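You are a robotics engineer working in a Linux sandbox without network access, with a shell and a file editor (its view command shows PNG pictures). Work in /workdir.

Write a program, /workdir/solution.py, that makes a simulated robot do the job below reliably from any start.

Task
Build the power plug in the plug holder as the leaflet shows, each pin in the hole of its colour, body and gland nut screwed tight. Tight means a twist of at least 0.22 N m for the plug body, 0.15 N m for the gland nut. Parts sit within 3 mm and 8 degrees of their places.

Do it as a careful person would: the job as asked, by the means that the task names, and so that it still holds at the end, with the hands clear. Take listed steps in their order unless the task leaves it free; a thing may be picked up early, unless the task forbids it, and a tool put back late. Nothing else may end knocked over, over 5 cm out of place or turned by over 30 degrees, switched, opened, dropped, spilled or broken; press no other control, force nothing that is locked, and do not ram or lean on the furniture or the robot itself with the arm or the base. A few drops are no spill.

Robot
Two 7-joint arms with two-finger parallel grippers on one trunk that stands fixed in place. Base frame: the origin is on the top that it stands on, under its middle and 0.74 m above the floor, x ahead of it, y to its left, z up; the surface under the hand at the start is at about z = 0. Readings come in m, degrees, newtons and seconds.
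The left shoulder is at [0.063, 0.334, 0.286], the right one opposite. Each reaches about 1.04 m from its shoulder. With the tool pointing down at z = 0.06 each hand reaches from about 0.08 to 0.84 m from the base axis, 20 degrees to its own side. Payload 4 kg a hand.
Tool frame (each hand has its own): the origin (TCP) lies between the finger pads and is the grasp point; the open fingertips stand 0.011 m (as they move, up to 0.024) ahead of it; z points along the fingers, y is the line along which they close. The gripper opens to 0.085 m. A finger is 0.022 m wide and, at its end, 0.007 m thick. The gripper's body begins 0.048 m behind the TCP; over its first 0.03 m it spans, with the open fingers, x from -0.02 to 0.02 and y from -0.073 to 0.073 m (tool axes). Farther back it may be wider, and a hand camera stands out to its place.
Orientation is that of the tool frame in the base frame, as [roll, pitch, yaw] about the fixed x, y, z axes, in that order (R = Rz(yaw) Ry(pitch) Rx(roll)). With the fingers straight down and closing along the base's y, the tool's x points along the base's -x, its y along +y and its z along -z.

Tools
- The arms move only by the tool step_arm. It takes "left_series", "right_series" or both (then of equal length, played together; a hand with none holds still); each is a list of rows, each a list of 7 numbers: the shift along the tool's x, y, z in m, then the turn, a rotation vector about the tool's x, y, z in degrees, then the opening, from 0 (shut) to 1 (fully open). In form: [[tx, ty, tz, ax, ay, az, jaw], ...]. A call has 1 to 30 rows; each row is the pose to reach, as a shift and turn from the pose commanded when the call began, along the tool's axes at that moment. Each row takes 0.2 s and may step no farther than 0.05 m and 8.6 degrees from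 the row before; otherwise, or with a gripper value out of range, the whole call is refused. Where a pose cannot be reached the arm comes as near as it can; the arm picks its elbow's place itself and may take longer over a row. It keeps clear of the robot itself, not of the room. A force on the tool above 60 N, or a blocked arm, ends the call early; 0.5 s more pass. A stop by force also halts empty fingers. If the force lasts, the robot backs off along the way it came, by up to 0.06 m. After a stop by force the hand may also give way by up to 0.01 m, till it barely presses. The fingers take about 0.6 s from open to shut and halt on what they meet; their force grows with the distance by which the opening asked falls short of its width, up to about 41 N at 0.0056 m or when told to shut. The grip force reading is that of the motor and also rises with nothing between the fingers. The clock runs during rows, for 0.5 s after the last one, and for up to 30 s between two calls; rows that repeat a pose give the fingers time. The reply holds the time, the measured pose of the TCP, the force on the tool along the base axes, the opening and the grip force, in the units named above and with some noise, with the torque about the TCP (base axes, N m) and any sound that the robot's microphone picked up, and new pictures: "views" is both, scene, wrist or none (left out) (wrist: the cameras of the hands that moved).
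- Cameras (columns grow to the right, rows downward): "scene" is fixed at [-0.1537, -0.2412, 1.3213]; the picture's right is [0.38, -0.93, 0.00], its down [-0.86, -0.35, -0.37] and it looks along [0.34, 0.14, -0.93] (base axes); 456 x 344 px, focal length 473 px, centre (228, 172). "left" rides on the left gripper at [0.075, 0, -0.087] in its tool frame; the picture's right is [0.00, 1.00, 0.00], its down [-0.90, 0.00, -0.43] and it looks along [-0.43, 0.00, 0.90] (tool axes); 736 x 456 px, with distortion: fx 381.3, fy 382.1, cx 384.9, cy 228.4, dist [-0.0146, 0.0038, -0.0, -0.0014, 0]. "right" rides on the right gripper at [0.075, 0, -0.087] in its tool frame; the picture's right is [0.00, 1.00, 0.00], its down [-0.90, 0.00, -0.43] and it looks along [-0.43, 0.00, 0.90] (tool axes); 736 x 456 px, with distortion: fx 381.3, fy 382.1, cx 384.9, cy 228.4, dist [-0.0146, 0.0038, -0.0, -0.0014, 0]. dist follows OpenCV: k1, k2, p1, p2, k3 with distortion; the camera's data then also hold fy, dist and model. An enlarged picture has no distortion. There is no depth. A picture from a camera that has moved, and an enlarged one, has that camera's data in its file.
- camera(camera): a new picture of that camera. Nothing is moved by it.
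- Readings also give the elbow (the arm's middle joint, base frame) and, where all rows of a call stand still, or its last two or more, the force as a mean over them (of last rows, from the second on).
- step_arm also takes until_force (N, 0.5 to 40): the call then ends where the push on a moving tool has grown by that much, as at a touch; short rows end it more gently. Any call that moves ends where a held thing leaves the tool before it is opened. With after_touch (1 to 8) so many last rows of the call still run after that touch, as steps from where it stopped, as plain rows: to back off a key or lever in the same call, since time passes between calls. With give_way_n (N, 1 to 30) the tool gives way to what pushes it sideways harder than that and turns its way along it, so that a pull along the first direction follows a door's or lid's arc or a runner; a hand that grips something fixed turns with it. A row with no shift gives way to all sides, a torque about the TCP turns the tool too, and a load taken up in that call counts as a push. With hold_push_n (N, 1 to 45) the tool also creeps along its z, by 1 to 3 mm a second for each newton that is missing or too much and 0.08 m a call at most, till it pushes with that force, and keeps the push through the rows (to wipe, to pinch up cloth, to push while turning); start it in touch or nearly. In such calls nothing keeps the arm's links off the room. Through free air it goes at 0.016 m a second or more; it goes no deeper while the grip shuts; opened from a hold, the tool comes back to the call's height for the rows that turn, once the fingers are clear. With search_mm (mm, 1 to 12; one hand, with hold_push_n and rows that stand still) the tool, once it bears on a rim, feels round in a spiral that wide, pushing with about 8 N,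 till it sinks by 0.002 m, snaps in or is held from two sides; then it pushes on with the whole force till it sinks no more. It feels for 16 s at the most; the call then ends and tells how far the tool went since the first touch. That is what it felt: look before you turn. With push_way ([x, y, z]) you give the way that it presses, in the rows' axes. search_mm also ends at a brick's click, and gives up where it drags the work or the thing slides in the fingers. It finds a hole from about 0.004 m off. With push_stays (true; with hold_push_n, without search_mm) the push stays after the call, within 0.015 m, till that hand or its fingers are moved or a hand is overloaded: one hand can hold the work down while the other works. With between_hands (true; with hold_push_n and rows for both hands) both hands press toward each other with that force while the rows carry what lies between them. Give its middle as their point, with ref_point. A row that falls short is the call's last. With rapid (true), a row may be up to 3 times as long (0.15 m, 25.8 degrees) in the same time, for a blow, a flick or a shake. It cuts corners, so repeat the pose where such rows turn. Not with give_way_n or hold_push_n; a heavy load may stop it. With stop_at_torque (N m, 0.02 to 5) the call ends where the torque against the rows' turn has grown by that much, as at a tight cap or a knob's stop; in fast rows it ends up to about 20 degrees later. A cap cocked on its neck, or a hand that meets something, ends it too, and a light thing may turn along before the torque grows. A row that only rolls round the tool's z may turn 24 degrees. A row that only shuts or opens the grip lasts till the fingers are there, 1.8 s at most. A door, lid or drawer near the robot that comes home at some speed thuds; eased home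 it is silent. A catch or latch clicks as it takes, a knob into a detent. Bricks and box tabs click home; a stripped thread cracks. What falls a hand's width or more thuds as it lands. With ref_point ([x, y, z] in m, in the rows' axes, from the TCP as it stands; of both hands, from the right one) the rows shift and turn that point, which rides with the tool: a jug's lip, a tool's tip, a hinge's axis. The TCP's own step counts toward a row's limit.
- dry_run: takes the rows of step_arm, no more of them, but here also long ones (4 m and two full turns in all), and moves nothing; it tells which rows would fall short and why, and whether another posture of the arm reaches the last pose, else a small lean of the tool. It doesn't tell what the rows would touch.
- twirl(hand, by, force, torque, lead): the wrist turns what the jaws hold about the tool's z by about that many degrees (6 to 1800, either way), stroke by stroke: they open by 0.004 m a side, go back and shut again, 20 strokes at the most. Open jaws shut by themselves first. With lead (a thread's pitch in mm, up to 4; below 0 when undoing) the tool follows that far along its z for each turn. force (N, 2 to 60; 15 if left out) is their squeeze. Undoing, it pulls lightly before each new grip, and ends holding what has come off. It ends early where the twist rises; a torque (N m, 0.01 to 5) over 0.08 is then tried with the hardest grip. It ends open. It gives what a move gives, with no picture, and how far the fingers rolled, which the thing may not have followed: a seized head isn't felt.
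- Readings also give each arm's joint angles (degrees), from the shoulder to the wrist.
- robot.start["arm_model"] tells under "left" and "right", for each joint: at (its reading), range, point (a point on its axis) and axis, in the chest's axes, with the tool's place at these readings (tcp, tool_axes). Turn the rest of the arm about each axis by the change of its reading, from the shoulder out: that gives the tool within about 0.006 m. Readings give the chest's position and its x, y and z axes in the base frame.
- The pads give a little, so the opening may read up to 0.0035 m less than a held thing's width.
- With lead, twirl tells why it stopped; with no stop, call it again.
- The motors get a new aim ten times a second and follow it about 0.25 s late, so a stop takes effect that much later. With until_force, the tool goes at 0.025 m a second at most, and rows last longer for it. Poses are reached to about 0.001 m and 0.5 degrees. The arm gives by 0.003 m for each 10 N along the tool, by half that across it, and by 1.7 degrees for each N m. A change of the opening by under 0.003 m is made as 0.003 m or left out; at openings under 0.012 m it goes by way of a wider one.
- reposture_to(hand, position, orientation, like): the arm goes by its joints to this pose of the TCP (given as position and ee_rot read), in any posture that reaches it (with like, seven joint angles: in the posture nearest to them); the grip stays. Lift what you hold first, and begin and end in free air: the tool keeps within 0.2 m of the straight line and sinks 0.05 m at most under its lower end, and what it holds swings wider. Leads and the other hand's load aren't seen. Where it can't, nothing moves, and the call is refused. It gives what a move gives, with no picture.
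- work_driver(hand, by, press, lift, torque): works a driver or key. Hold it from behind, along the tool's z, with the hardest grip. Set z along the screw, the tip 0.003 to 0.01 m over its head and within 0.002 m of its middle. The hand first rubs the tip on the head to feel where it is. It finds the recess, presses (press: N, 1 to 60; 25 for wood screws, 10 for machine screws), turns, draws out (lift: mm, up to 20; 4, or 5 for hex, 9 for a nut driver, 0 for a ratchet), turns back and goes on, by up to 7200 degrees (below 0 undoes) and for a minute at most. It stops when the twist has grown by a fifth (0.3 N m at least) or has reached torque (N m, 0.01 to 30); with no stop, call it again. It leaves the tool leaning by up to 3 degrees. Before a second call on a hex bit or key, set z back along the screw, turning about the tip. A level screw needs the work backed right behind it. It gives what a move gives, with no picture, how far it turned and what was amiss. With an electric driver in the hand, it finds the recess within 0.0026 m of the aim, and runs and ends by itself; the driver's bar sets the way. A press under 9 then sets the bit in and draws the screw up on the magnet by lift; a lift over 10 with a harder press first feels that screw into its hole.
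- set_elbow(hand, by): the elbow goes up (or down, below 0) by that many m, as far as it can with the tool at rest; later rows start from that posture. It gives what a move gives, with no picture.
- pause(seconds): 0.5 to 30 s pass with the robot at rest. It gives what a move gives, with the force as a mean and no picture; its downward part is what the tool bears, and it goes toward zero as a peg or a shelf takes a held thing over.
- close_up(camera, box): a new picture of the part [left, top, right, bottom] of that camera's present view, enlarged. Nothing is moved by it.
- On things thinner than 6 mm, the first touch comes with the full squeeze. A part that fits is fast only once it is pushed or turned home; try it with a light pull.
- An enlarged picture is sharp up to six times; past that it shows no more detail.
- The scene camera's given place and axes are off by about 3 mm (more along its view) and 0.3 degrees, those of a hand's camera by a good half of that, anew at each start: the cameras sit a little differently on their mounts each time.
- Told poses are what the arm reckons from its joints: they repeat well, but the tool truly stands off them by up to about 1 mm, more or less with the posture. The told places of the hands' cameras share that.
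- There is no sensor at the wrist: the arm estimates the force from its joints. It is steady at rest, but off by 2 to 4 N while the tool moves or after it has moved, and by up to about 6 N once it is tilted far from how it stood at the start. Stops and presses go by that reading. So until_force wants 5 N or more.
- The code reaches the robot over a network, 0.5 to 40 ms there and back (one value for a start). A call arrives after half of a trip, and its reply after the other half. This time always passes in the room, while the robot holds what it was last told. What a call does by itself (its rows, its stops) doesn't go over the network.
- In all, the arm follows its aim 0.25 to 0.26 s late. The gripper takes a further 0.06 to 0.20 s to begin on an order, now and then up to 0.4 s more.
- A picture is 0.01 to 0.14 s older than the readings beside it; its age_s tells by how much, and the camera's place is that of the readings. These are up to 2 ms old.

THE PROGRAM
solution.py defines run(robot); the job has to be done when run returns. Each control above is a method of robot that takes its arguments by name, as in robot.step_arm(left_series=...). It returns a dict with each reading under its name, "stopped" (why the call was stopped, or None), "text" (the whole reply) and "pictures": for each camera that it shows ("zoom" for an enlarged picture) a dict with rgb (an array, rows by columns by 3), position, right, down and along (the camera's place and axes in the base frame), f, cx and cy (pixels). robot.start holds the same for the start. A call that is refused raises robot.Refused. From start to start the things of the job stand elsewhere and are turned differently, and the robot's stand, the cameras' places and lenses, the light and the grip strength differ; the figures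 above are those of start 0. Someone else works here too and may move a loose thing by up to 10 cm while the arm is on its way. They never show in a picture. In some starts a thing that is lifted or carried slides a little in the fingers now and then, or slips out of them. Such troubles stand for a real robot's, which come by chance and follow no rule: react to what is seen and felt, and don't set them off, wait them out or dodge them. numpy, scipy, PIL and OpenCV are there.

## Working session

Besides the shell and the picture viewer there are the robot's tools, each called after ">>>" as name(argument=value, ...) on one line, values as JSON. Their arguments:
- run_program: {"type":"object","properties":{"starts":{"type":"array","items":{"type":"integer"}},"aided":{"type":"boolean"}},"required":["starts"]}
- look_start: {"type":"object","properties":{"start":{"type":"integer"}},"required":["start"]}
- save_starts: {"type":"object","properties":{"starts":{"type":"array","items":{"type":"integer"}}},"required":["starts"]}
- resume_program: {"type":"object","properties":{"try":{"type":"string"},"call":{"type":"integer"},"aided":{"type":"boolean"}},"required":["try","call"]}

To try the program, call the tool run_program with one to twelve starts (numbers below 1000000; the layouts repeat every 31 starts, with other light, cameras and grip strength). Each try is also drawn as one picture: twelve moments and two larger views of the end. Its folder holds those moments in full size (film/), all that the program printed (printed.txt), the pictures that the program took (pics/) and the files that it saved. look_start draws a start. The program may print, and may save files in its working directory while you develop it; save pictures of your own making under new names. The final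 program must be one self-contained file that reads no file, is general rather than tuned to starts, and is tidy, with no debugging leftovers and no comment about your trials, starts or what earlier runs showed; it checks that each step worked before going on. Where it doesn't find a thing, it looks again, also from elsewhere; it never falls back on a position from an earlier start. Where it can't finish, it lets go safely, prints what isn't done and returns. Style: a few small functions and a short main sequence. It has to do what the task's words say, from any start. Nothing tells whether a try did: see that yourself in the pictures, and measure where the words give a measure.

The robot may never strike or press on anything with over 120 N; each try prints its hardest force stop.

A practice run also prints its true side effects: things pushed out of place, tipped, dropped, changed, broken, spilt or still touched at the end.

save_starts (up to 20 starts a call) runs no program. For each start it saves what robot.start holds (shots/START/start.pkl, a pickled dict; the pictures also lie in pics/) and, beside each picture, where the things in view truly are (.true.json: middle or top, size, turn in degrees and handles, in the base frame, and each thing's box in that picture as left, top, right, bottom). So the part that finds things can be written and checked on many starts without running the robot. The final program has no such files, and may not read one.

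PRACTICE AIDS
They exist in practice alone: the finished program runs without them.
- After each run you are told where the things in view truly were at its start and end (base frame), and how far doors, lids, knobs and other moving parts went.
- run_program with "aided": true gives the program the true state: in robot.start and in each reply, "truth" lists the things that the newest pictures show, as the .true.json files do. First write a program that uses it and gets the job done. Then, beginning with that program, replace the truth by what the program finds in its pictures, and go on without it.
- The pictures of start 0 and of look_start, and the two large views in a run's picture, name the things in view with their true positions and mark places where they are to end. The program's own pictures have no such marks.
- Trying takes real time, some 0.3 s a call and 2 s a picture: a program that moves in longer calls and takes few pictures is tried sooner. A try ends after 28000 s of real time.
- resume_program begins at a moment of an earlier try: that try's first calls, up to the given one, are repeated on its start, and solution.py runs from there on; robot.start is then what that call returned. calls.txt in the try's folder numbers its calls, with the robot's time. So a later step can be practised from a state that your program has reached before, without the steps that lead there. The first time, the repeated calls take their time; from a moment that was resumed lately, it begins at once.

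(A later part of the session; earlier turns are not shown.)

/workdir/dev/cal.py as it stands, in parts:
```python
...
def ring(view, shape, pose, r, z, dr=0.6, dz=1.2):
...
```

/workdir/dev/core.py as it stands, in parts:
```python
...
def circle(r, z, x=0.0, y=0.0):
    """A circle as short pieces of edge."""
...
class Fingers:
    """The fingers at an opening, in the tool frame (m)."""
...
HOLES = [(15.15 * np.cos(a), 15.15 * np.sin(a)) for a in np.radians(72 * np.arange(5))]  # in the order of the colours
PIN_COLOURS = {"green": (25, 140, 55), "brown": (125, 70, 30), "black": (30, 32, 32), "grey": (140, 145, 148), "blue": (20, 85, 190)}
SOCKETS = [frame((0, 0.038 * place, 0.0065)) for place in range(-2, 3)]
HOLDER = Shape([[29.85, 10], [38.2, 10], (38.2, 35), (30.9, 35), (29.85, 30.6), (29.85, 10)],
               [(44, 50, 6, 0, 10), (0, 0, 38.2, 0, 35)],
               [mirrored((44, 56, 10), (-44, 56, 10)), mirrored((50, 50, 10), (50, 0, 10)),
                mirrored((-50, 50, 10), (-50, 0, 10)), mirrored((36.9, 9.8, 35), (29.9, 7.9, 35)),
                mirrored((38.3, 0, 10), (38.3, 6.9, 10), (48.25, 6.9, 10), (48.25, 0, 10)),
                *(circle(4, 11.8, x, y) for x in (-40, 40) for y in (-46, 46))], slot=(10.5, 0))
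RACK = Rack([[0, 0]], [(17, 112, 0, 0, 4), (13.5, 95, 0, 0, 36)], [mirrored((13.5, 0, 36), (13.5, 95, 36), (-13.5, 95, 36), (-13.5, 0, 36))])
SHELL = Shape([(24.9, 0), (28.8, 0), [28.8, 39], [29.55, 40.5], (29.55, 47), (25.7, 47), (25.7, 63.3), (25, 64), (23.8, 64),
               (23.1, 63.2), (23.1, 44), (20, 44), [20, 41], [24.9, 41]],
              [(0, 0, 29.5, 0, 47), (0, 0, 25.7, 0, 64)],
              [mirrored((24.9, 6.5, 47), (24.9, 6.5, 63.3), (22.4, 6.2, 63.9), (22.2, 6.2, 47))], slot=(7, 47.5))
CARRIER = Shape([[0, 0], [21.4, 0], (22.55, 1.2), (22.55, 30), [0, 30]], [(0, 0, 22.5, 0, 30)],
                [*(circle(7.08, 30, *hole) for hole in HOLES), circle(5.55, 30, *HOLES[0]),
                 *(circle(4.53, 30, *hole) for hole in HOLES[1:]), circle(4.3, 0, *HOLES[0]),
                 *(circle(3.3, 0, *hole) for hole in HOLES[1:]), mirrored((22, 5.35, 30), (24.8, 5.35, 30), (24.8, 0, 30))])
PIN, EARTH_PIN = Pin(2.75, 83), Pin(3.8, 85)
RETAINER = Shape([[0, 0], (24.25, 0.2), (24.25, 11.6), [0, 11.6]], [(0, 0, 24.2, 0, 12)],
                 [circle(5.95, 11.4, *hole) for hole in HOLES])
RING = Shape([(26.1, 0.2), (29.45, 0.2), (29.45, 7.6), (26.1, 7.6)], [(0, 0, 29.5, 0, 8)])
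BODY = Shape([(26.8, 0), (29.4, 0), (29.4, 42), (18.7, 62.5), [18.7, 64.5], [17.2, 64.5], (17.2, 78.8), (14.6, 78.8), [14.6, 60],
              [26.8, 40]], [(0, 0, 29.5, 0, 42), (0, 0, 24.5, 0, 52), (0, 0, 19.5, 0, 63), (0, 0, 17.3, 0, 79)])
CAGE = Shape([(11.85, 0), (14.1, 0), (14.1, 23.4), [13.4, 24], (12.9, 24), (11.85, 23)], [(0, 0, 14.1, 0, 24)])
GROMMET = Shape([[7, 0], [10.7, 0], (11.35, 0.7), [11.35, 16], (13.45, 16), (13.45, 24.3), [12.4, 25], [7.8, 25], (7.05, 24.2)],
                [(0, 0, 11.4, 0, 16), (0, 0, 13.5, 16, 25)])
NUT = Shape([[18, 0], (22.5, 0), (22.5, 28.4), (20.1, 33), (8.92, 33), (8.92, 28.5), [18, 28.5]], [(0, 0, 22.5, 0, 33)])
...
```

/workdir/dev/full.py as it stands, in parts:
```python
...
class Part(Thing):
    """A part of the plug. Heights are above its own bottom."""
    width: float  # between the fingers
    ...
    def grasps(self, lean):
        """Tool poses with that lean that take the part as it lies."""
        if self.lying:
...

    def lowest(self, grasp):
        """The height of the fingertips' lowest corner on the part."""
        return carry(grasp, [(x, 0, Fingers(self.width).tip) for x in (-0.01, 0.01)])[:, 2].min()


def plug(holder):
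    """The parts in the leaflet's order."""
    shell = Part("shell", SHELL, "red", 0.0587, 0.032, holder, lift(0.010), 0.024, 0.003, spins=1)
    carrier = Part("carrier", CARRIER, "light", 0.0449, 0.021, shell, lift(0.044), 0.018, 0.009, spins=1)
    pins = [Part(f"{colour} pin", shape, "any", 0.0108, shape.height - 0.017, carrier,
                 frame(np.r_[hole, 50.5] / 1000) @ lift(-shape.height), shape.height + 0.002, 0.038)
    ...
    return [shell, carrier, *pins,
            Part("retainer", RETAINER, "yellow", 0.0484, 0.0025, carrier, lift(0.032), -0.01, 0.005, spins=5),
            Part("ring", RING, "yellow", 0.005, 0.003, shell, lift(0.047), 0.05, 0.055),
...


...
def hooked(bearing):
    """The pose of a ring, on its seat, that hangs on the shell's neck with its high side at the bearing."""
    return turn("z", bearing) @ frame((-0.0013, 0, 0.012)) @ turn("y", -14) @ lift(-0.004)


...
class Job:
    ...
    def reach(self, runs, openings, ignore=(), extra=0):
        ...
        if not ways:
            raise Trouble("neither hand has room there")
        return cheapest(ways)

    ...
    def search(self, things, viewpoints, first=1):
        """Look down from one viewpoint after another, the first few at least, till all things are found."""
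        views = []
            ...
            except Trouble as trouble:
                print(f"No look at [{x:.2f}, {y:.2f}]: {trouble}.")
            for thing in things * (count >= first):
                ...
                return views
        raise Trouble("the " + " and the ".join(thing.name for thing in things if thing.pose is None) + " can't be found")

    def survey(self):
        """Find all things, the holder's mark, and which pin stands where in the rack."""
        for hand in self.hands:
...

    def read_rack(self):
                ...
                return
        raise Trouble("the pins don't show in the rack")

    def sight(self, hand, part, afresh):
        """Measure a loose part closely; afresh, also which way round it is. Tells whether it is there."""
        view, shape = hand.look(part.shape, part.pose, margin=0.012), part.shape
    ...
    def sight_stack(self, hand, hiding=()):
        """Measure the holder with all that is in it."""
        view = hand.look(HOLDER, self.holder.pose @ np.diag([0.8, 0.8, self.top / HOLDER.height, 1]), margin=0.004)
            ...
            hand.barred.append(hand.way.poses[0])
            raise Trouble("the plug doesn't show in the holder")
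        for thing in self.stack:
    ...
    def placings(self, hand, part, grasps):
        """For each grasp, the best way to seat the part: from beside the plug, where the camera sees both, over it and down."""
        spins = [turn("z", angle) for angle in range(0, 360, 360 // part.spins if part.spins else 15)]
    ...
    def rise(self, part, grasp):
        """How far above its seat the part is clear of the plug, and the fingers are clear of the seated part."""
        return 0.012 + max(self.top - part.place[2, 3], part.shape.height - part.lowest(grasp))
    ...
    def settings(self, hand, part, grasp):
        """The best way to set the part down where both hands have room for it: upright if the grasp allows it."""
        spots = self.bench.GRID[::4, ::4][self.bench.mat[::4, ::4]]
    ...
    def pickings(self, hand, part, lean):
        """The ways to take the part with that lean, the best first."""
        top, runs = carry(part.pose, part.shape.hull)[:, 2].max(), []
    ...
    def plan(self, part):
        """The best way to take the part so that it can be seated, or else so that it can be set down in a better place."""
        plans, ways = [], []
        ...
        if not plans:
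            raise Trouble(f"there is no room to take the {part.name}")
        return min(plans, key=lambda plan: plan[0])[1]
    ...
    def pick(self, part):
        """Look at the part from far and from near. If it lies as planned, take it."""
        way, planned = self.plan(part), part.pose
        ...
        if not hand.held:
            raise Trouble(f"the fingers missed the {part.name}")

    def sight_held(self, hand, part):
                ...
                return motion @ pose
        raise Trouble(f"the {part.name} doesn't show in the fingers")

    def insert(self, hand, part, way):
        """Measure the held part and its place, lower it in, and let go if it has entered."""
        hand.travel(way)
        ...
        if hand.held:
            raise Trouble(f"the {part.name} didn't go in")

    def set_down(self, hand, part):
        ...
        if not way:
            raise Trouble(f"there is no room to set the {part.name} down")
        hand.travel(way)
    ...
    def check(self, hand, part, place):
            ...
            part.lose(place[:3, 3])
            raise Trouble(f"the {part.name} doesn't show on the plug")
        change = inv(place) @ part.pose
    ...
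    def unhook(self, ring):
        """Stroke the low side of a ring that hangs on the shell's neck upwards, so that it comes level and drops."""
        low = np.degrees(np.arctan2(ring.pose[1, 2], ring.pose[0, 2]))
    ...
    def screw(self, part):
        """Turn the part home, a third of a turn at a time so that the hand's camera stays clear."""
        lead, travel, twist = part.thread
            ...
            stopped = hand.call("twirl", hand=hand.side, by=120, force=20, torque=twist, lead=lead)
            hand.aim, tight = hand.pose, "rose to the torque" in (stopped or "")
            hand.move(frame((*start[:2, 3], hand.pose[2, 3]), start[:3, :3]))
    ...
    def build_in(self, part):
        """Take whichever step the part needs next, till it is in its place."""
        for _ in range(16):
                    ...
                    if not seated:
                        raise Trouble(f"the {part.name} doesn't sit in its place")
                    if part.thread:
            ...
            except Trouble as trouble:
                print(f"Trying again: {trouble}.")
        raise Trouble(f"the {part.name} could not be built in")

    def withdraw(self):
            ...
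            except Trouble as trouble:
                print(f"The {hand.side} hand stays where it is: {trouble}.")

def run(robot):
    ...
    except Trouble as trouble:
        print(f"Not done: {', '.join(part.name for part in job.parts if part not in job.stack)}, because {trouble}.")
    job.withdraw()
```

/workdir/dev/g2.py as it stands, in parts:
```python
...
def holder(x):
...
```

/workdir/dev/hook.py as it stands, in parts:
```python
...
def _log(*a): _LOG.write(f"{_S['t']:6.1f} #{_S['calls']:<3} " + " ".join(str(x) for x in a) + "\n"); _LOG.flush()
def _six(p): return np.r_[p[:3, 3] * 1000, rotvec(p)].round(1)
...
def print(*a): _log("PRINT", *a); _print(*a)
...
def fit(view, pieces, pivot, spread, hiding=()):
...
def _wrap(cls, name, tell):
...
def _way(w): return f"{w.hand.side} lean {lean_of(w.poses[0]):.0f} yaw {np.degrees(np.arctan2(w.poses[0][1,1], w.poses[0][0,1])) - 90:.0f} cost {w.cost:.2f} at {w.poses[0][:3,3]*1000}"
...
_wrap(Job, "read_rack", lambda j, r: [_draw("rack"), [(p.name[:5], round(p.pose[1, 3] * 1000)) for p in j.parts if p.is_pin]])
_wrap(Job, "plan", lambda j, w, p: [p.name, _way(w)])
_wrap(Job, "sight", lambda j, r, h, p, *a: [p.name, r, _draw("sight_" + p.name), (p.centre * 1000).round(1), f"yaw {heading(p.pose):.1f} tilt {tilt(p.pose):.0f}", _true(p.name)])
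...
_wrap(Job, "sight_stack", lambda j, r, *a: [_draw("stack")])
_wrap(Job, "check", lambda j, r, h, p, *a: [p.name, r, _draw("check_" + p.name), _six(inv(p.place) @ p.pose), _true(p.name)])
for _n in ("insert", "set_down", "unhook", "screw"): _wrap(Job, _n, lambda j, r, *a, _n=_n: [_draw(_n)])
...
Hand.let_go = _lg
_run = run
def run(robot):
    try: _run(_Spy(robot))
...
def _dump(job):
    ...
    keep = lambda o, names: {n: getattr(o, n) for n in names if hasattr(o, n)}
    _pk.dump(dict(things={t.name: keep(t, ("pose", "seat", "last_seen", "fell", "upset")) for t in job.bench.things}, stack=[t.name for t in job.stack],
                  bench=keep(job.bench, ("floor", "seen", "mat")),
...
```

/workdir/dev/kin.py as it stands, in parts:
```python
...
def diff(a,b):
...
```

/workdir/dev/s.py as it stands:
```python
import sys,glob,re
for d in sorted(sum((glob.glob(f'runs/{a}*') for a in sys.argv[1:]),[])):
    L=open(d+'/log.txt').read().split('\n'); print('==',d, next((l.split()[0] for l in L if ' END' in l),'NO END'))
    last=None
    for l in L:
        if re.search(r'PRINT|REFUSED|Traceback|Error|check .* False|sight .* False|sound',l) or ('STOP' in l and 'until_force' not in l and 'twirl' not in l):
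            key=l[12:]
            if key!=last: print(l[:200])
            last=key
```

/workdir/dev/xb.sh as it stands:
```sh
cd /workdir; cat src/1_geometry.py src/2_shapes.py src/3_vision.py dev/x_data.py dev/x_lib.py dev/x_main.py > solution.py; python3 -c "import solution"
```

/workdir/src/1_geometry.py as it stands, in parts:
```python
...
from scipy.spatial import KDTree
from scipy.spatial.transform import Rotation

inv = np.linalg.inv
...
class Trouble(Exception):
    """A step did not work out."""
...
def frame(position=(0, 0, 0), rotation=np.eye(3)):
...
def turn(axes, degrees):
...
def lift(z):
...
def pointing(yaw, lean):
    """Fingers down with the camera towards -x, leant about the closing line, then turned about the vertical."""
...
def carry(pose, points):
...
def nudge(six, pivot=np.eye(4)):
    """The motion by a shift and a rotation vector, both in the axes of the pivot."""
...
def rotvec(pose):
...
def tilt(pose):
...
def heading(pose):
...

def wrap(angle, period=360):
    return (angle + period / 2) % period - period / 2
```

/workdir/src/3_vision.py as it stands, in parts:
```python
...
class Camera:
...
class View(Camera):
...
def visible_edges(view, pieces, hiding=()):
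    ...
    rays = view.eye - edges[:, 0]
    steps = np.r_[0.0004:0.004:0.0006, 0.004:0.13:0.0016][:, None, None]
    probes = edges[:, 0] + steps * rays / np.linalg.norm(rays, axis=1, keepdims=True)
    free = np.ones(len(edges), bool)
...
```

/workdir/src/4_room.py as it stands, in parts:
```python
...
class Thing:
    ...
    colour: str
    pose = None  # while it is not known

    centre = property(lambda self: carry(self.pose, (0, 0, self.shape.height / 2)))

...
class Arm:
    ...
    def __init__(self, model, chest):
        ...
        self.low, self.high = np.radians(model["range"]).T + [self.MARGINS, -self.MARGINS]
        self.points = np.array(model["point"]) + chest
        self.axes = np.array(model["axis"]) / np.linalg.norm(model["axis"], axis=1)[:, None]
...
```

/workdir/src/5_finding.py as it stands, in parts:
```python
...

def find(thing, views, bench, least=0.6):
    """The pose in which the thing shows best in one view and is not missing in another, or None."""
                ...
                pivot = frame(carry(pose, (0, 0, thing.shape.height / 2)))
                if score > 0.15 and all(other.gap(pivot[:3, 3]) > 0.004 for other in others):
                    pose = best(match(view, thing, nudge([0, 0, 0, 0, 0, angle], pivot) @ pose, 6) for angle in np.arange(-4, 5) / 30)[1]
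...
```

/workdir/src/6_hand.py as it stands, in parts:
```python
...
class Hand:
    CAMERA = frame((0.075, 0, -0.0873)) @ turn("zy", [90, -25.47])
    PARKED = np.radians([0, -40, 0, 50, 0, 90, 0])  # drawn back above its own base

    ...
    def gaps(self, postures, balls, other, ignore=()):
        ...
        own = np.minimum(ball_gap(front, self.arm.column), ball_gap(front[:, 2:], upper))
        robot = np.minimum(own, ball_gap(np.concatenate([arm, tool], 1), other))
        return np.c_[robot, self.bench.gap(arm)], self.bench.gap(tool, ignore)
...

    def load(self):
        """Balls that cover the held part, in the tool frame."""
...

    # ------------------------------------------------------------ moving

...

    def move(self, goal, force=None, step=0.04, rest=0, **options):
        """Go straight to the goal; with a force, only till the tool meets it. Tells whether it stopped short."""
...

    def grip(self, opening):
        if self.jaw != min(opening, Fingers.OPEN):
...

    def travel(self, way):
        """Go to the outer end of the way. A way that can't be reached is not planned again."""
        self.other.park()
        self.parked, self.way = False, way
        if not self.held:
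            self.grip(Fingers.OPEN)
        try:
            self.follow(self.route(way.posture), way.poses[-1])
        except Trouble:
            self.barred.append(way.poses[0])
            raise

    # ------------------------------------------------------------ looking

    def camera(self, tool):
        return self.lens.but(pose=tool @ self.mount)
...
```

View /workdir/dev/a.png

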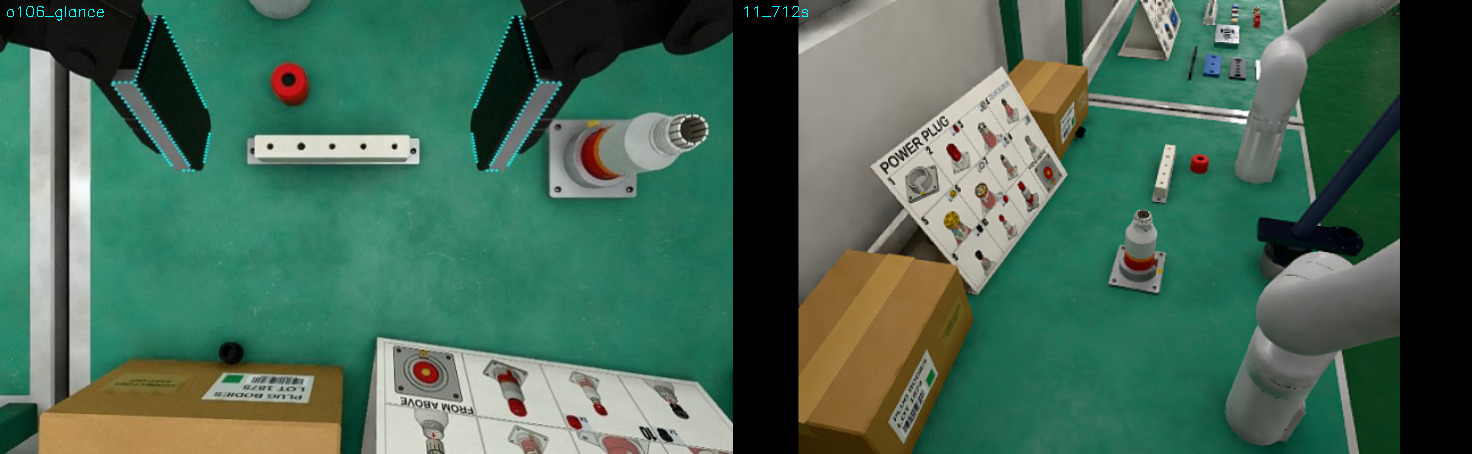

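```bash
cd /workdir; cp -r src dev/src_v1; python3 - <<'E'
def sub(p, *pairs):
    s=open(p).read()
    for a,b in zip(pairs[::2],pairs[1::2]):
        assert a in s, (p,a)
        s=s.replace(a,b)
    open(p,'w').write(s)
def between(p,a,b,new):
    s=open(p).read(); i=s.index(a); j=s.index(b,i) if b else len(s); open(p,'w').write(s[:i]+new+s[j:])
sub('src/1_geometry.py','from scipy.spatial.transform import Rotation','from scipy.spatial.transform import Rotation, Slerp',
'''def wrap(angle''','''def paced(poses, step):
    """Poses along the chain of the given ones, after its first, no more than the step and 8 degrees apart."""
    points, spins = poses[:, :3, 3], Rotation.from_matrix(poses[:, :3, :3])
    angles = np.degrees((spins[:-1].inv() * spins[1:]).magnitude())
    times = np.cumsum([0, *np.maximum(np.linalg.norm(np.diff(points, axis=0), axis=1) / step, angles / 8) + 1e-6])
    ticks = np.linspace(0, times[-1], int(np.ceil(times[-1])) + 1)[1:]
    points = np.transpose([np.interp(ticks, times, values) for values in points.T])
    return np.array([frame(point, spin) for point, spin in zip(points, Slerp(times, spins)(ticks).as_matrix())])


def wrap(angle''')
sub('src/3_vision.py','''    steps = np.r_[0.0004:0.004:0.0006, 0.004:0.13:0.0016][:, None, None]
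''','''    steps = np.r_[0.0004:0.004:0.0006, 0.004:np.linalg.norm(rays, axis=1).max(initial=0) - 0.04:0.0016][:, None, None]
''')
sub('src/4_room.py','''        self.points = np.array(model["point"]) + chest''','''        self.low[5] = np.radians(25)  # the wrist stays bent the same way
        self.points = np.array(model["point"]) + chest''')
p='src/6_hand.py'
sub(p,'np.radians([0, -40, 0, 50, 0, 90, 0])','np.radians([50, -26, -45, 49, 76, 112, -32])',
'''ball_gap(np.concatenate([arm, tool], 1), other))''','''ball_gap(np.concatenate([arm, tool], 1), other) - 0.02)''')
between(p,'    def load(self)','    # ------------------------------------------------------------ moving','''    def loaded(self):
        """Balls that cover the hand and what it holds, in the tool frame."""
        load = carry(inv(self.grasp), self.held.shape.hull[::3]) if self.held else np.zeros((0, 3))
        return np.vstack([Fingers(self.opening).balls(), np.insert(load, 3, 0.003, axis=1)])

    def keeps_clear(self, postures, margin):
        """Whether all of the arm keeps the margin on the path, or near its ends only gains room."""
        gaps = np.hstack(self.gaps(postures, self.loaded(), self.other.balls(self.other.posture), [self.held]))
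        leaving, arriving = np.maximum.accumulate(gaps), np.maximum.accumulate(gaps[::-1])[::-1]
        return (gaps > np.minimum(margin, np.minimum(leaving, arriving) - 0.003)).all()

    def glide(self, way):
        """Tool poses that lead to the way over whatever stands between; a held part stays as low as it can. Or None."""
        postures, balls = np.linspace(self.posture, way.posture, 41), self.loaded()
        tools = self.arm.forward(postures)[2]
        tools[[0, -1]] = self.aim, way.poses[-1]
        run = np.cumsum([0, *np.linalg.norm(np.diff(tools[:, :2, 3], axis=0), axis=1)])
        for margin in (0.02, 0.006):
            path = tools.copy()
            heights, left = path[:, 2, 3], np.arange(len(path))
            heights[1:-1] = 0 if self.held else np.linspace(*heights[[0, -1]], len(path))[1:-1]
            while len(left) and heights.max() < 0.6:
                left = left[self.bench.gap(carry_balls(path[left], balls), [self.held]).min(1) < margin]
                heights[left] += 0.008
            heights[:] = np.max(heights - 1.2 * np.abs(run - run[:, None]), 1)
            solved, good = self.arm.solve(path, postures)
            if not len(left) and good.all() and np.abs(np.diff(solved, axis=0)).max() < 0.5 and self.keeps_clear(solved, 0.005):
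                return [*path, way.poses[-1]]
        return None

    def route(self, goal):
        """Postures that lead clear of everything from here to the goal."""
        ends = np.array([self.posture, goal])
        tools = self.arm.forward(ends)[2]
        raised = [self.arm.solve(lift(height) @ tools, ends)[0] for height in (0.06, 0.14, 0.25)]
        stock = self.arm.stock[:4000]
        stock = stock[self.arm.forward(stock)[2][:, 2, 3] > 0.3]
        detours = stock[np.argsort(np.linalg.norm((stock - ends[:, None]) * [3, 3, 2, 2, 1, 1, 0.5], axis=2).sum(0))[:25]]
        upright = ends * [1, 0, 1, 1, 1, 1, 1]
        routes = [[], *raised, upright[:1], upright, *([a, via, b] for via in detours for a, b in raised[:2])]
        for margin, vias in itertools.product((0.025, 0.008, 0), routes):
            corners = [ends[0], *vias, goal]
            legs = [np.linspace(a, b, 2 + int(np.abs(b - a).max() / 0.04)) for a, b in itertools.pairwise(corners)]
            if self.keeps_clear(np.vstack(legs), margin):
                return corners
        raise Trouble(f"no clear route for the {self.side} arm")

''')
between(p,'    def move(self','    def grip(self','''    def step(self, poses, **options):
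        rows = [[*change[:3, 3], *rotvec(change), self.jaw / Fingers.OPEN] for change in inv(self.aim) @ poses]
        self.aim = poses[-1]
        return self.call("step_arm", views="none", **{f"{self.side}_series": rows}, **options)

    def move(self, *goals, step=0.04, rest=0, **options):
        """Go straight from goal to goal, and rest for so many rows. Tells whether the tool got there."""
        poses = np.array([*paced(np.array([self.aim, *goals]), step), *rest * goals[-1:]])
        for leg in np.array_split(poses, 1 + len(poses) // 23):
            if self.step(leg, **options) or np.linalg.norm((self.pose - self.aim)[:3, 3]) > 0.008:
                self.aim = self.pose
                return False
        return True

    def feel_in(self):
        """Feel round, bearing down lightly, till the held part sinks into its place."""
        self.step(np.array(2 * [self.aim]), hold_push_n=10, search_mm=3, push_way=(-self.aim[2, :3]).tolist())
        self.aim = self.pose

''')
between(p,'    def travel(self','    # ------------------------------------------------------------ looking','''    def travel(self, way):
        """Go to the outer end of the way. A way that can't be reached is not planned again."""
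        self.other.park()
        if not self.held:
            self.grip(Fingers.OPEN)
        path = None if self.parked else self.glide(way)
        self.parked, self.way = False, way
        try:
            if not (path and self.move(*path, step=0.025 if self.held else 0.045)):
                self.follow(self.route(way.posture), way.poses[-1])
        except Trouble:
            self.barred.append(way.poses[0])
            raise

''')
p='src/5_finding.py'
sub(p,'''def find(thing, views, bench, least=0.6):''','''def find(thing, views, bench, least):''',
'''if score > 0.15 and all(other.gap(pivot[:3, 3]) > 0.004 for other in others):''',
'''free = all(other.gap(pivot[:3, 3]) > 0.004 for other in others)
                if score > 0.15 and free and all(np.linalg.norm(pivot[:3, 3] - miss) > 0.015 for miss in thing.mistaken):''')
sub('src/4_room.py','''    pose = None  # while it is not known
''','''    pose = None  # while it is not known
    mistaken = ()  # places where something else was taken for it
''')
E
cat > src/7_job.py <<'E'


# ---------------------------------------------------------------- the plug

@dataclass(eq=False)
class Part(Thing):
    """A part of the plug. Heights are above its own bottom."""
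    width: float  # between the fingers
    hold: float  # how far down the fingers take it
    base: Thing  # what it goes onto
    seat: np.ndarray  # its pose on the base
    clear: float  # how far down there is room for the fingers once it is seated
    slack: float  # so far above its seat it has surely entered
    spins: int = 0  # in how many turns it fits; 0 for any
    thread: tuple = None  # lead (mm), travel and twist
    last_seen, misses = None, 0
    fell = verified = upset = on_plug = tight = False

    is_pin = property(lambda self: isinstance(self.shape, Pin))
    lying = property(lambda self: 45 < tilt(self.pose) < 135)
    on_mat = property(lambda self: carry(self.pose, self.shape.hull)[:, 2].min() < 0.004)
    loose = property(lambda self: self.width + 0.016)
    place = property(lambda self: self.base.pose @ self.seat @ lift(-self.thread[1] if self.tight else 0))

    def fills(self, opening):
        return 0.6 * self.width < opening < self.width + 0.005

    def lose(self, point):
        self.pose, self.last_seen, self.fell, self.verified, self.on_plug = None, point, True, False, False

    def grasps(self, lean):
        """Tool poses with that lean that take the part as it lies."""
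        if self.lying:
            spot = carry(self.pose, (0, 0, self.hold + 0.005))
            spot[2] = max(spot[2] - 0.008, 0.002)
            yaws = np.degrees(np.arctan2(self.pose[1, 2], self.pose[0, 2])) + np.array([0, 180])
        else:
            spot = carry(self.pose, (0, 0, self.hold if tilt(self.pose) < 90 else min(0.016, self.shape.height - 0.003)))
            yaws = [heading(self.pose) + yaw for yaw in range(0, 360, 15) if self.shape is not CARRIER or abs(wrap(yaw, 180)) <= 45]
        corner = frame((-0.007 * np.sign(lean), 0.0268 * (self.shape is RING), -Fingers(self.width).tip))
        return [frame(spot) @ lift(0.004 * abs(np.sin(np.radians(lean)))) @ pointing(yaw, lean) @ corner for yaw in yaws]

    def lowest(self, grasp):
        """The height of the fingertips' lowest corner on the part."""
        return carry(grasp, [(x, 0, Fingers(self.width).tip) for x in (-0.01, 0.01)])[:, 2].min()

    def seatable(self, grasp):
        return abs(lean_of(grasp)) < 65 and self.clear - self.lowest(grasp) < self.slack - 0.001


def plug(holder):
    """The parts in the leaflet's order."""
    shell = Part("shell", SHELL, "red", 0.0587, 0.032, holder, lift(0.010), 0.024, 0.003, spins=1)
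    carrier = Part("carrier", CARRIER, "light", 0.0449, 0.021, shell, lift(0.044), 0.018, 0.009, spins=1)
    pins = [Part(f"{colour} pin", shape, "any", 0.0108, shape.height - 0.017, carrier,
                 frame(np.r_[hole, 50.5] / 1000) @ lift(-shape.height), shape.height + 0.002, 0.038)
            for colour, hole, shape in zip(PIN_COLOURS, HOLES, [EARTH_PIN] + 4 * [PIN])]
    body = Part("body", BODY, "light", 0.0583, 0.023, shell, lift(0.061), 0, 0.003, thread=(3, 0.006, 0.45))
    return [shell, carrier, *pins,
            Part("retainer", RETAINER, "yellow", 0.0484, 0.0025, carrier, lift(0.032), -0.01, 0.005, spins=5),
            Part("ring", RING, "yellow", 0.005, 0.003, shell, lift(0.047), 0.05, 0.055),
            body,
            Part("cage", CAGE, "light", 0.0275, 0.018, body, lift(0.064), 0.013, 0.009),
            Part("grommet", GROMMET, "black", 0.0268, 0.017, body, lift(0.072), 0.014, 0.009),
            Part("nut", NUT, "red", 0.0449, 0.012, body, lift(0.0745), 0, 0.003, thread=(2.5, 0.0065, 0.35))]


def lean_of(tool):
    return np.degrees(np.arctan2(-tool[2, 0], -tool[2, 2]))


def yaw_of(tool):
    return np.degrees(np.arctan2(-tool[0, 1], tool[1, 1]))


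def awkwardness(lean):
    return 0.03 * abs(lean) + 0.01 * max(lean, 0)


def cheapest(ways):
    return min(filter(None, ways), key=lambda way: way.cost, default=None)


def flipped(shape, pose):
    return pose @ lift(shape.height) @ turn("x", 180)


def hooked(bearing):
    """The pose of a ring, on its seat, that hangs on the shell's neck with its high side at the bearing."""
    return turn("z", bearing) @ frame((-0.0013, 0, 0.012)) @ turn("y", -14) @ lift(-0.004)


def stripes(view, cage):
    """How strongly the near wall of the cage is striped towards its top."""
    eye = carry(inv(cage), view.eye)
    angles = np.arctan2(eye[1], eye[0]) + np.linspace(-1, 1, 60)
    band = np.c_[0.014 * np.cos(angles), 0.014 * np.sin(angles), 0.0195 + 0 * angles]
    return np.abs(np.diff(sample(view.rgb, view.pixels(carry(cage, band))).mean(1))).sum()


def keyed_by_colour(view, carrier):
    """The carrier's pose, turned by so many holes that their colours agree."""
    costs = colour_costs(view, carry(carrier, np.array([circle(6.3, 30, *hole)[:, 0] for hole in HOLES]) / 1000))
    return carrier @ turn("z", 72 * np.argmin([np.trace(np.roll(costs, -step, 0)) for step in range(5)]))


# ---------------------------------------------------------------- the job

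class Job:
    VIEWPOINTS = [(0.28, -0.26, 180), (0.08, -0.14, 0), (0.28, 0.26, 180), (0.08, 0.14, 0), (0.16, 0.42, -120),
                  (0.3, 0, 180), (0.3, 0.42, -120), (0.16, -0.42, 120), (0.2, 0.1, 90), (0.2, -0.1, -90)]
    LEANS = (0, -15, 15, -30, 30, -45, 45, -60, 60)

    def __init__(self, robot):
        self.holder, self.rack = Thing("holder", HOLDER, "light"), Thing("rack", RACK, "light")
        self.parts, self.stack = plug(self.holder), [self.holder]
        self.bench = Bench([self.holder, self.rack, *self.parts])
        left, right = self.hands = [Hand(robot, side, self.bench) for side in ("left", "right")]
        left.other, right.other = right, left

    pieces = property(lambda self: [(thing.shape, thing.pose) for thing in self.stack])
    top = property(lambda self: max(thing.pose[2, 3] + thing.shape.height for thing in self.stack))

    def reach(self, runs, openings, ignore=(), extra=0):
        """Bring whichever hand does it best to any of the runs, each of which may cost extra. Gives the way."""
        ways = []
        for hand in self.hands:
            for way, cost in zip(hand.ways(runs, openings, ignore), np.broadcast_to(extra, len(runs))):
                if way:
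                    way.cost += cost + 0.4 * hand.parked
                    ways.append(way)
        if not ways:
            raise Trouble("neither hand has room there")
        way = cheapest(ways)
        way.hand.travel(way)
        return way

    # ------------------------------------------------------------ finding

    def aim_camera(self, point, yaw, distance=0.5, leans=(-25, 0)):
        """Bring a hand's camera to look at the point, if possible with that yaw and the first lean."""
        turns, leans = np.array(list(itertools.product(range(-180, 180, 20), leans))).T
        back = frame(-carry(Hand.CAMERA, (0, 0, distance)))
        runs = [[frame(point) @ pointing(yaw + angle, lean) @ back] for angle, lean in zip(turns, leans)]
        return self.reach(runs, [Fingers.OPEN], extra=0.015 * np.abs(turns) + 0.04 * np.abs(leans - leans[0])).hand

    def search(self, things, viewpoints, first=1):
        """Look down from one viewpoint after another, the first few at least, till all things are found."""
        views = []
        for count, (x, y, yaw) in enumerate(viewpoints, 1):
            try:
                views.append(self.aim_camera((x, y, 0), yaw).glance())
                self.bench.note(views[-1])
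            except Trouble as trouble:
                print(f"No look at [{x:.2f}, {y:.2f}]: {trouble}.")
            for thing in things * (count >= first):
                if thing.pose is None:
                    thing.pose = find(thing, views, self.bench, least=0.6 if count < len(viewpoints) else 0.45)
            if all(thing.pose is not None for thing in things):
                self.bench.chart()
                return views
        raise Trouble("the " + " and the ".join(thing.name for thing in things if thing.pose is None) + " can't be found")

    def survey(self):
        """Find all things, the holder's mark, and which pin stands where in the rack."""
        for hand in self.hands:
            x, y, z = hand.aim[:3, 3]
            hand.move(frame((x - 0.1, np.clip(y, -0.36, 0.36), z + 0.1), hand.aim[:3, :3]))
        loose = sorted((part for part in self.parts if not part.is_pin), key=lambda part: -part.shape.height)
        views = self.search([self.holder, self.rack, *loose], self.VIEWPOINTS, first=5)
        sides, mark = [self.holder.pose, self.holder.pose @ turn("z", 180)], circle(3, 10, x=43.3)[:, 0] / 1000
        self.holder.pose = max(sides, key=lambda pose: sum(sample(view.masks["yellow"], view.pixels(carry(pose, mark))).sum() for view in views))
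        self.read_rack()

    def read_rack(self):
        for yaw in (180, 0, 90):
            hand = self.aim_camera(self.rack.centre + [0, 0, 0.04], heading(self.rack.pose) + yaw, 0.28, leans=[0])
            view = hand.look(RACK, self.rack.pose @ lift(0.03), margin=0.03)
            pieces = [(RACK, self.rack.pose), *((PIN, self.rack.pose @ socket) for socket in SOCKETS)]
            score, motion = fit(view, pieces, self.rack.pose, [4, 4, 1, 0.2, 0.2, 3], hand.fingers)
            if score > 0.3:
                self.rack.pose = motion @ self.rack.pose
                poses = [self.rack.pose @ socket for socket in SOCKETS]
                fronts = [0.0053 * (view.eye - pose[:3, 3]) / np.linalg.norm((view.eye - pose[:3, 3])[:2]) * [1, 1, 0] for pose in poses]
                sleeves = [carry(pose, np.linspace((0, 0, 0.069), (0, 0, 0.079), 9)) + front for pose, front in zip(poses, fronts)]
                pins = [part for part in self.parts if part.is_pin]
                for socket, colour in zip(*linear_sum_assignment(colour_costs(view, np.array(sleeves)))):
                    pins[colour].pose = poses[socket]
                return
        raise Trouble("the pins don't show in the rack")

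    def sight(self, hand, part, afresh):
        """Measure a loose part closely; afresh, also which way round it is. Tells whether it is there."""
        view, shape = hand.look(part.shape, part.pose, margin=0.012), part.shape
        hiding = hand.fingers + [(RACK, self.rack.pose)] + self.pieces * (not part.on_mat)
        poses = [part.pose] + [flipped(shape, part.pose)] * int(afresh and part.fell and shape.height > shape.radius)
        spread = [1, 5, 5, 8, 4, 0.01] if part.lying else [5, 5, 1, 0.3, 0.3, 8 if part.spins else 0.01]
        if part.lying and abs(part.pose[2, 1]) > 0.7:
            spread = [5, 1, 5, 4, 8, 0.01]
        fits = [measure(view, shape, [pose], spread, hiding) for pose in poses]
        if afresh and part.spins:
            fits = [measure(view, shape, likely_spins(view, shape, pose, hiding), [1, 1, 1, 0.3, 0.3, 4], hiding) for _, pose in fits]
        score, pose = best(fits)
        if score < 0.25 or part.on_mat and match(view, part, pose)[0] < 0.3:
            return False
        if shape is CARRIER and tilt(pose) < 45:
            pose = keyed_by_colour(view, pose)
        if shape is CAGE:
            pose = max(pose, flipped(shape, pose), key=lambda pose: stripes(view, pose))
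        part.pose, part.verified = pose, True
        return True

    def sight_stack(self, hand, hiding=()):
        """Measure the holder with all that is in it."""
        view = hand.look(HOLDER, self.holder.pose @ np.diag([0.8, 0.8, self.top / HOLDER.height, 1]), margin=0.004)
        score, motion = fit(view, self.pieces, self.holder.pose, [3, 3, 1, 0.2, 0.2, 2], [*hand.fingers, *hiding])
        if score < 0.25:
            hand.barred.append(hand.way.poses[0])
            raise Trouble("the plug doesn't show in the holder")
        for thing in self.stack:
            thing.pose = motion @ thing.pose
        return view, motion

    def sight_held(self, hand, part):
        """Measure how the part sits in the fingers, where it may have slid or swung."""
        pose = hand.pose @ inv(hand.grasp)
        view, hiding = hand.look(part.shape, pose, margin=0.012), hand.fingers + self.pieces
        pivot = frame(carry(hand.pose, (0, 0, Fingers(part.width).tip - 0.008)), hand.pose[:3, :3])
        fits = []
        for slide, swing in ((0, 0), (0.004, 0), (0.008, 0), (0.002, 0.12), (0.002, -0.12)):
            start, doubt = lift(-slide) @ nudge([0, 0, 0, 0, swing, 0], pivot) @ pose, 2 if slide else 1
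            score, motion = fit(view, [(part.shape, start)], pivot, doubt * np.array([1.5, 0.5, 1.5, 0.3, 2, 2 if part.spins else 0.3]), hiding)
            fits.append((score - 0.05 * doubt, motion @ start))
        score, pose = best(fits)
        if score < 0.2:
            raise Trouble(f"the {part.name} doesn't show in the fingers")
        hand.grasp = inv(pose) @ hand.pose
        return pose

    # ------------------------------------------------------------ planning

    def rise(self, part, grasp):
        """How far above its seat the part is clear of the plug, and the fingers are clear of the seated part."""
        return 0.012 + max(self.top - part.place[2, 3], part.shape.height - part.lowest(grasp))

    def placings(self, hand, part, grasps):
        """For each grasp, the best way to seat the part: from beside the plug, where the camera sees both, over it and down."""
        spins = [turn("z", angle) for angle in range(0, 360, 360 // part.spins if part.spins else 15)]
        top, runs = np.r_[self.holder.pose[:2, 3], self.top], []
        for grasp in grasps:
            column, row = np.int32(hand.lens.size * [0.52, 0.27])
            if silhouette(hand.camera(grasp), part.shape, np.eye(4))[:row + 20, column].any():
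                column *= 0.45
            for spin in spins:
                seated = part.place @ spin @ grasp
                above = lift(self.rise(part, grasp)) @ seated
                aside = top - hand.camera(above).at_height((column, row), self.top)
                runs.append([lift(max(0, part.clear - part.lowest(grasp))) @ seated, above, frame(aside / 2) @ above, frame(aside) @ above])
        ways = hand.ways(runs, [part.width, Fingers.OPEN], [*self.stack, part])
        return [cheapest(ways[start:start + len(spins)]) for start in range(0, len(ways), len(spins))]

    def settings(self, hand, part, grasp):
        """The best way to set the part down where both hands have room for it: upright if the grasp allows it."""
        spots = self.bench.GRID[::4, ::4][self.bench.mat[::4, ::4]]
        room = self.bench.gap(np.insert(spots + [0, 0, 0.06], 3, 0, axis=1), [part]) > 0.0599
        for thing in self.bench.things:
            if thing.pose is not None and thing is not part:
                room &= thing.gap(spots) > 0.075
        spots = spots[room]
        far = sum(np.abs(np.linalg.norm(spots - each.arm.base, axis=1) - 0.42) for each in (hand, *self.hands))
        for pose in [np.eye(4)] * (not part.is_pin) + [laid(part.shape), laid(part.shape) @ turn("z", 180)]:
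            tool = pose @ turn("z", -yaw_of(grasp)) @ grasp
            later = [pointing(0, np.copysign(45, pose[0, 2] * np.cos(np.radians(yaw_of(tool)))))] * int(tilt(pose) > 45)
            runs = [[frame(spot) @ turn("z", yaw) @ tool for tool in (*(frame(tool[:3, 3]) @ turn("z", yaw_of(tool)) @ each for each in later), lift(0.002) @ tool, lift(0.03) @ tool)]
                    for spot in spots[np.argsort(far)[:6]] for yaw in range(0, 360, 30)]
            way = runs and abs(lean_of(tool)) < 65 and cheapest(hand.ways(runs, [part.width, part.loose], [part]))
            if way:
                way.cost += 2 * (tilt(pose) > 45)
                return way
        return None

    def pickings(self, hand, part, lean):
        """The ways to take the part with that lean, the best first."""
        top, runs = carry(part.pose, part.shape.hull)[:, 2].max(), []
        for tool in part.grasps(lean):
            near = lift(top + 0.02 - carry(tool, (0, 0, Fingers(part.width).tip))[2]) @ tool
            runs.append([tool, lift(0.015) @ tool, near, near @ lift(-0.07)])
        ignore = [part] if part.on_mat else [part, *self.stack]
        return sorted(filter(None, hand.ways(runs, [part.width, part.loose], ignore)), key=lambda way: way.cost)

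    def plan(self, part):
        """The best way to take the part so that it can be seated, or else so that it can be set down in a better place."""
        plans, ways = [], []
        for lean, hand in itertools.product(self.LEANS, self.hands):
            if plans and min(cost for cost, _ in plans) < awkwardness(lean) + 1.2 and not part.lying:
                break
            picks = self.pickings(hand, part, lean)[:None if part.spins else 2]
            ways += [(way.cost + awkwardness(lean), way) for way in picks[:1]]
            picks = [way for way in picks if part.seatable(inv(part.pose) @ way.poses[0]) and not (part.spins and part.lying)]
            for pick, placing in zip(picks, self.placings(hand, part, [inv(part.pose) @ way.poses[0] for way in picks]) if picks else ()):
                if placing:
                    cost = pick.cost + placing.cost + 0.2 * hand.parked + awkwardness(lean) / 2 + awkwardness(lean_of(placing.poses[0]))
                    plans.append((cost + 0.1 * np.abs(placing.posture - pick.posture).max() * (part.spins == 1), pick))
        for cost, pick in ways if not plans else ():
            setting = self.settings(pick.hand, part, inv(part.pose) @ pick.poses[0])
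            if setting:
                plans.append((cost + setting.cost, pick))
        return min(plans, key=lambda plan: plan[0], default=(0, None))[1]

    # ------------------------------------------------------------ handling

    def dismiss(self, part):
        """The part is not where it was thought to be."""
        if not part.verified:
            part.mistaken += (part.centre,)
        part.lose(part.centre)

    def pick(self, part):
        """Look at the part from far and from near. If it lies as planned, take it."""
        way, planned = self.plan(part), part.pose
        if not way:
            self.dismiss(part)
            raise Trouble(f"there is no room to take the {part.name}")
        hand, (tool, _, near, _) = way.hand, way.poses
        hand.travel(way)
        for afresh in (True, False):
            if not afresh:
                hand.move(near)
            if not self.sight(hand, part, afresh):
                return self.dismiss(part)
            if part.spins > 1:
                part.pose = part.pose @ turn("z", -72 * round(heading(inv(planned) @ part.pose) / 72))
            change = inv(planned) @ part.pose
            if np.linalg.norm(change[:3, 3]) > 0.006 or np.linalg.norm(rotvec(change)) > 8:
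                return None
        tool, near = part.pose @ inv(planned) @ [tool, near]
        hand.jaw = part.loose
        hand.move(near, rest=2)
        hand.move(tool, until_force=10, step=0.005)
        if np.linalg.norm((hand.pose - tool)[:3, 3]) < 0.003:
            hand.grip(0)
            if part.fills(hand.opening):
                hand.held, hand.grasp, part.upset, part.misses = part, inv(part.pose) @ hand.pose, part.lying, 0
            else:
                hand.grip(part.loose)
        hand.move(near, step=0.02)
        if not hand.held:
            raise Trouble(f"the fingers missed the {part.name}")

    def put(self, hand, part):
        """Put the held part on the plug; if this grasp won't do for that, set it down to take it anew."""
        fit_for_it = part.misses < 3 and part.seatable(hand.grasp) and not (part.spins and part.upset)
        way = fit_for_it and self.placings(hand, part, [hand.grasp])[0]
        part.misses += 1
        if way:
            hand.travel(way)
            self.insert(hand, part)
        else:
            self.set_down(hand, part)

    def insert(self, hand, part):
        """Measure the held part and its place, lower it in, and let go if it has entered."""
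        held = self.sight_held(hand, part)
        view, _ = self.sight_stack(hand, [(part.shape, held)])
        hiding = [piece for piece in self.pieces if piece[1] is not part.base.pose] + hand.fingers + [(part.shape, held)]
        score, pose = measure(view, part.base.shape, [part.base.pose], [0.5, 0.5, 0.2, 0.05, 0.05, 2], hiding)
        place = (pose if score > 0.3 else part.base.pose) @ part.seat
        spin = heading(inv(place) @ held)
        seated = place @ turn("z", spin - wrap(spin, 360 / part.spins) if part.spins else spin) @ hand.grasp
        above = lift(self.rise(part, hand.grasp)) @ seated
        hand.move(above, step=0.02)
        hand.move(lift(max(-0.003, part.clear - part.lowest(hand.grasp))) @ seated, until_force=10, step=0.004)
        if (hand.pose - seated)[2, 3] > part.slack:
            hand.feel_in()
        if (hand.pose - seated)[2, 3] < part.slack:
            hand.let_go(part.loose)
            part.pose, part.on_plug, hand.jaw = place, True, Fingers.OPEN
        hand.move(above, step=0.02)
        if hand.held:
            raise Trouble(f"the {part.name} didn't go in")

    def set_down(self, hand, part):
        way = self.settings(hand, part, hand.grasp)
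        if not way:
            raise Trouble(f"there is no room to set the {part.name} down")
        hand.travel(way)
        down = lift(-0.002) @ way.poses[-2]
        hand.move(lift(-0.003) @ down, until_force=8, step=0.003)
        hand.let_go(part.loose)
        part.pose = down @ inv(hand.grasp)
        hand.move(lift(0.08) @ down, step=0.02)

    def over_plug(self, part, runs, openings=(Fingers.OPEN,), extra=0):
        """Bring a hand over the part on the plug along the best of the runs. Gives the hand, and the run as measured from there."""
        way = self.reach(runs, openings, [*self.stack, part], extra)
        motion = self.sight_stack(way.hand, [(part.shape, part.pose)])[1]
        part.pose = motion @ part.pose
        return way.hand, motion @ way.poses

    def check(self, part, swing=0):
        """Measure the part on the plug, with the hand swung round by so much. Tells whether it sits in its place."""
        yaws, yaw = np.arange(0, 360, 15), next(yaw_of(hand.aim) for hand in self.hands if not hand.parked)
        spot = frame((*self.holder.pose[:2, 3], max(self.top, part.place[2, 3] + part.shape.height) + 0.04))
        hand, _ = self.over_plug(part, [[spot @ pointing(yaw + angle, 0)] for angle in yaws], extra=0.02 * np.maximum(swing - np.abs(wrap(yaws)), 0))
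        view = hand.look(part.shape, part.place @ lift(0.005), margin=0.012)
        if part.shape is RING:
            poses, spread = [part.place @ hooked(bearing) for bearing in range(0, 360, 45)], [0.7, 0.7, 2, 4, 4, 0.01]
        else:
            poses, spread = [part.place @ lift(height) for height in (0.008, 0.018)], [1, 1, 3, 1, 1, 3 if part.spins else 0.01]
        seated, raised = (measure(view, part.shape, some, spread, hand.fingers + self.pieces) for some in ([part.place], poses))
        score, part.pose = best([(seated[0] + 0.03, seated[1]), raised])
        if score < 0.2:
            part.lose(part.place[:3, 3])
            raise Trouble(f"the {part.name} doesn't show on the plug")
        change = inv(part.place) @ part.pose
        return abs(change[2, 3]) < 0.0025 and tilt(change) < 4

    def unhook(self, ring):
        """Stroke the low side of a ring that hangs on the shell's neck upwards, so that it comes level and drops."""
        low = np.degrees(np.arctan2(ring.pose[1, 2], ring.pose[0, 2]))
        half, tip = Fingers.OPEN / 2, Fingers(Fingers.OPEN).tip
        path = [(0.0278, 0.0005), (0.0278, 0.013), (half, 0.013), (half, 0.0005), (half, 0.08)]
        runs = [[frame(ring.place[:3, 3]) @ turn("z", low) @ frame((radius - half, 0, height + tip)) @ pointing(yaw, 0)
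                 for radius, height in path] for yaw in (-90, 90)]
        hand, (pressed, raised, away, beside, above) = self.over_plug(ring, runs)
        if hand.move(beside, until_force=10, step=0.005):
            hand.move(pressed, step=0.003)
            hand.move(raised, step=0.002)
            hand.move(away, step=0.004)
        hand.move(above)

    def screw(self, part):
        """Turn the part home, a third of a turn at a time so that the hand's camera stays clear."""
        lead, _, twist = part.thread
        grip = frame(part.pose[:3, 3]) @ lift(part.hold + Fingers(part.width).tip)
        runs = [[*(grip @ pointing(yaw - angle, 0) for angle in (135, 90, 45, -15, 0)), lift(part.shape.height + 0.01) @ grip @ pointing(yaw, 0)]
                for yaw in range(0, 360, 15)]
        hand, (*_, start, above) = self.over_plug(part, runs, [part.width, part.loose])
        hand.jaw = part.loose
        hand.move(start, until_force=10, step=0.005)
        for _ in range(16):
            stopped = hand.call("twirl", hand=hand.side, by=120, force=20, torque=twist, lead=lead)
            hand.aim, part.tight = hand.pose, "rose to the torque" in (stopped or "")
            hand.move(frame((*start[:2, 3], hand.pose[2, 3]), start[:3, :3]))
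            if part.tight:
                break
        hand.jaw = Fingers.OPEN
        hand.move(above)

    def finish(self, part):
        """Look at a part that is on the plug and do what it still needs. Tells whether it needed nothing."""
        seated = self.check(part) and (part.shape is not RING or self.check(part, swing=120))
        if seated and (part.tight or not part.thread):
            return True
        if seated:
            self.screw(part)
        elif part.shape is RING:
            self.unhook(part)
        elif part.tight:
            raise Trouble(f"the {part.name} is tight but not home")
        else:
            part.on_plug = False
            raise Trouble(f"the {part.name} doesn't sit in its place")
        return False

    def build_in(self, part):
        """Take whichever step the part needs next, till it is in its place."""
        for _ in range(30):
            try:
                hand = next((hand for hand in self.hands if hand.held), None)
                if hand:
                    self.put(hand, part)
                elif part.pose is None:
                    self.search([part], [(*part.last_seen[:2], 180), *self.VIEWPOINTS])
                elif not part.on_plug:
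                    self.pick(part)
                elif self.finish(part):
                    return self.stack.append(part)
            except Trouble as trouble:
                print(f"Trying again: {trouble}.")
        raise Trouble(f"the {part.name} could not be built in")

    def withdraw(self):
        for hand in self.hands:
            try:
                if hand.held:
                    self.set_down(hand, hand.held)
                hand.park()
            except Trouble as trouble:
                print(f"The {hand.side} hand stays where it is: {trouble}.")


def run(robot):
    job = Job(robot)
    try:
        job.survey()
        for part in job.parts:
            job.build_in(part)
    except Trouble as trouble:
        print(f"Not done: {', '.join(part.name for part in job.parts if part not in job.stack)}, because {trouble}.")
    job.withdraw()
E
python3 - <<'E'
p='/workdir/dev/hook.py'; s=open(p).read()
s=s.replace('lambda j, w, p: [p.name, _way(w)]','lambda j, w, p: [p.name, w and _way(w)]')
s=s.replace('_wrap(Job, "check", lambda j, r, h, p, *a:','_wrap(Job, "check", lambda j, r, p, *a:')
s=s.replace('("pose", "seat", "last_seen", "fell", "upset")','("pose", "last_seen", "fell", "upset", "verified", "on_plug", "tight")')
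s=s.replace('''_run = run
''','''_travel = Hand.travel
def _tv(h, way):
    t0, c0 = _S["t"], _S.get("follows", 0)
    try: _travel(h, way)
    finally: _log("   travel", h.side, "JOINTS" if _S.get("follows", 0) > c0 else "glide", h.held.name if h.held else "", f"{_S['t'] - t0:.1f}s", np.degrees(h.posture).round(), "off", np.degrees(h.posture - way.posture).round()[[0, 2, 4, 6]])
Hand.travel = _tv
_route = Hand.route
def _rt(h, goal):
    if goal is not h.PARKED: _S["follows"] = _S.get("follows", 0) + 1
    return _route(h, goal)
Hand.route = _rt
_move = Hand.move
def _mv(h, *g, **k):
    r = _move(h, *g, **k)
    if not r and not h.reply["stopped"]: _log("SHORT", _six(inv(g[-1]) @ h.pose), h.reply["text"][:200].replace("\\n", " "))
    return r
Hand.move = _mv
_feel = Hand.feel_in
def _fl(h):
    p = h.pose; _feel(h); _log("   FEEL", (h.pose - p)[:3, 3] * 1000, [l for l in h.reply["text"].split("\\n") if not l.startswith(("left_", "right_", "time", "chest"))][:3])
Hand.feel_in = _fl
_run = run
''')
open(p,'w').write(s)
p='/workdir/dev/s.py'; s=open(p).read()
s=s.replace("PRINT|REFUSED|","PRINT|REFUSED|SHORT|FEEL|JOINTS \\w|").replace("check .* False","check (?!ring).* False")
open(p,'w').write(s)
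E
sh dev/build.sh dev/hook.py
```

```text
(no output)
```

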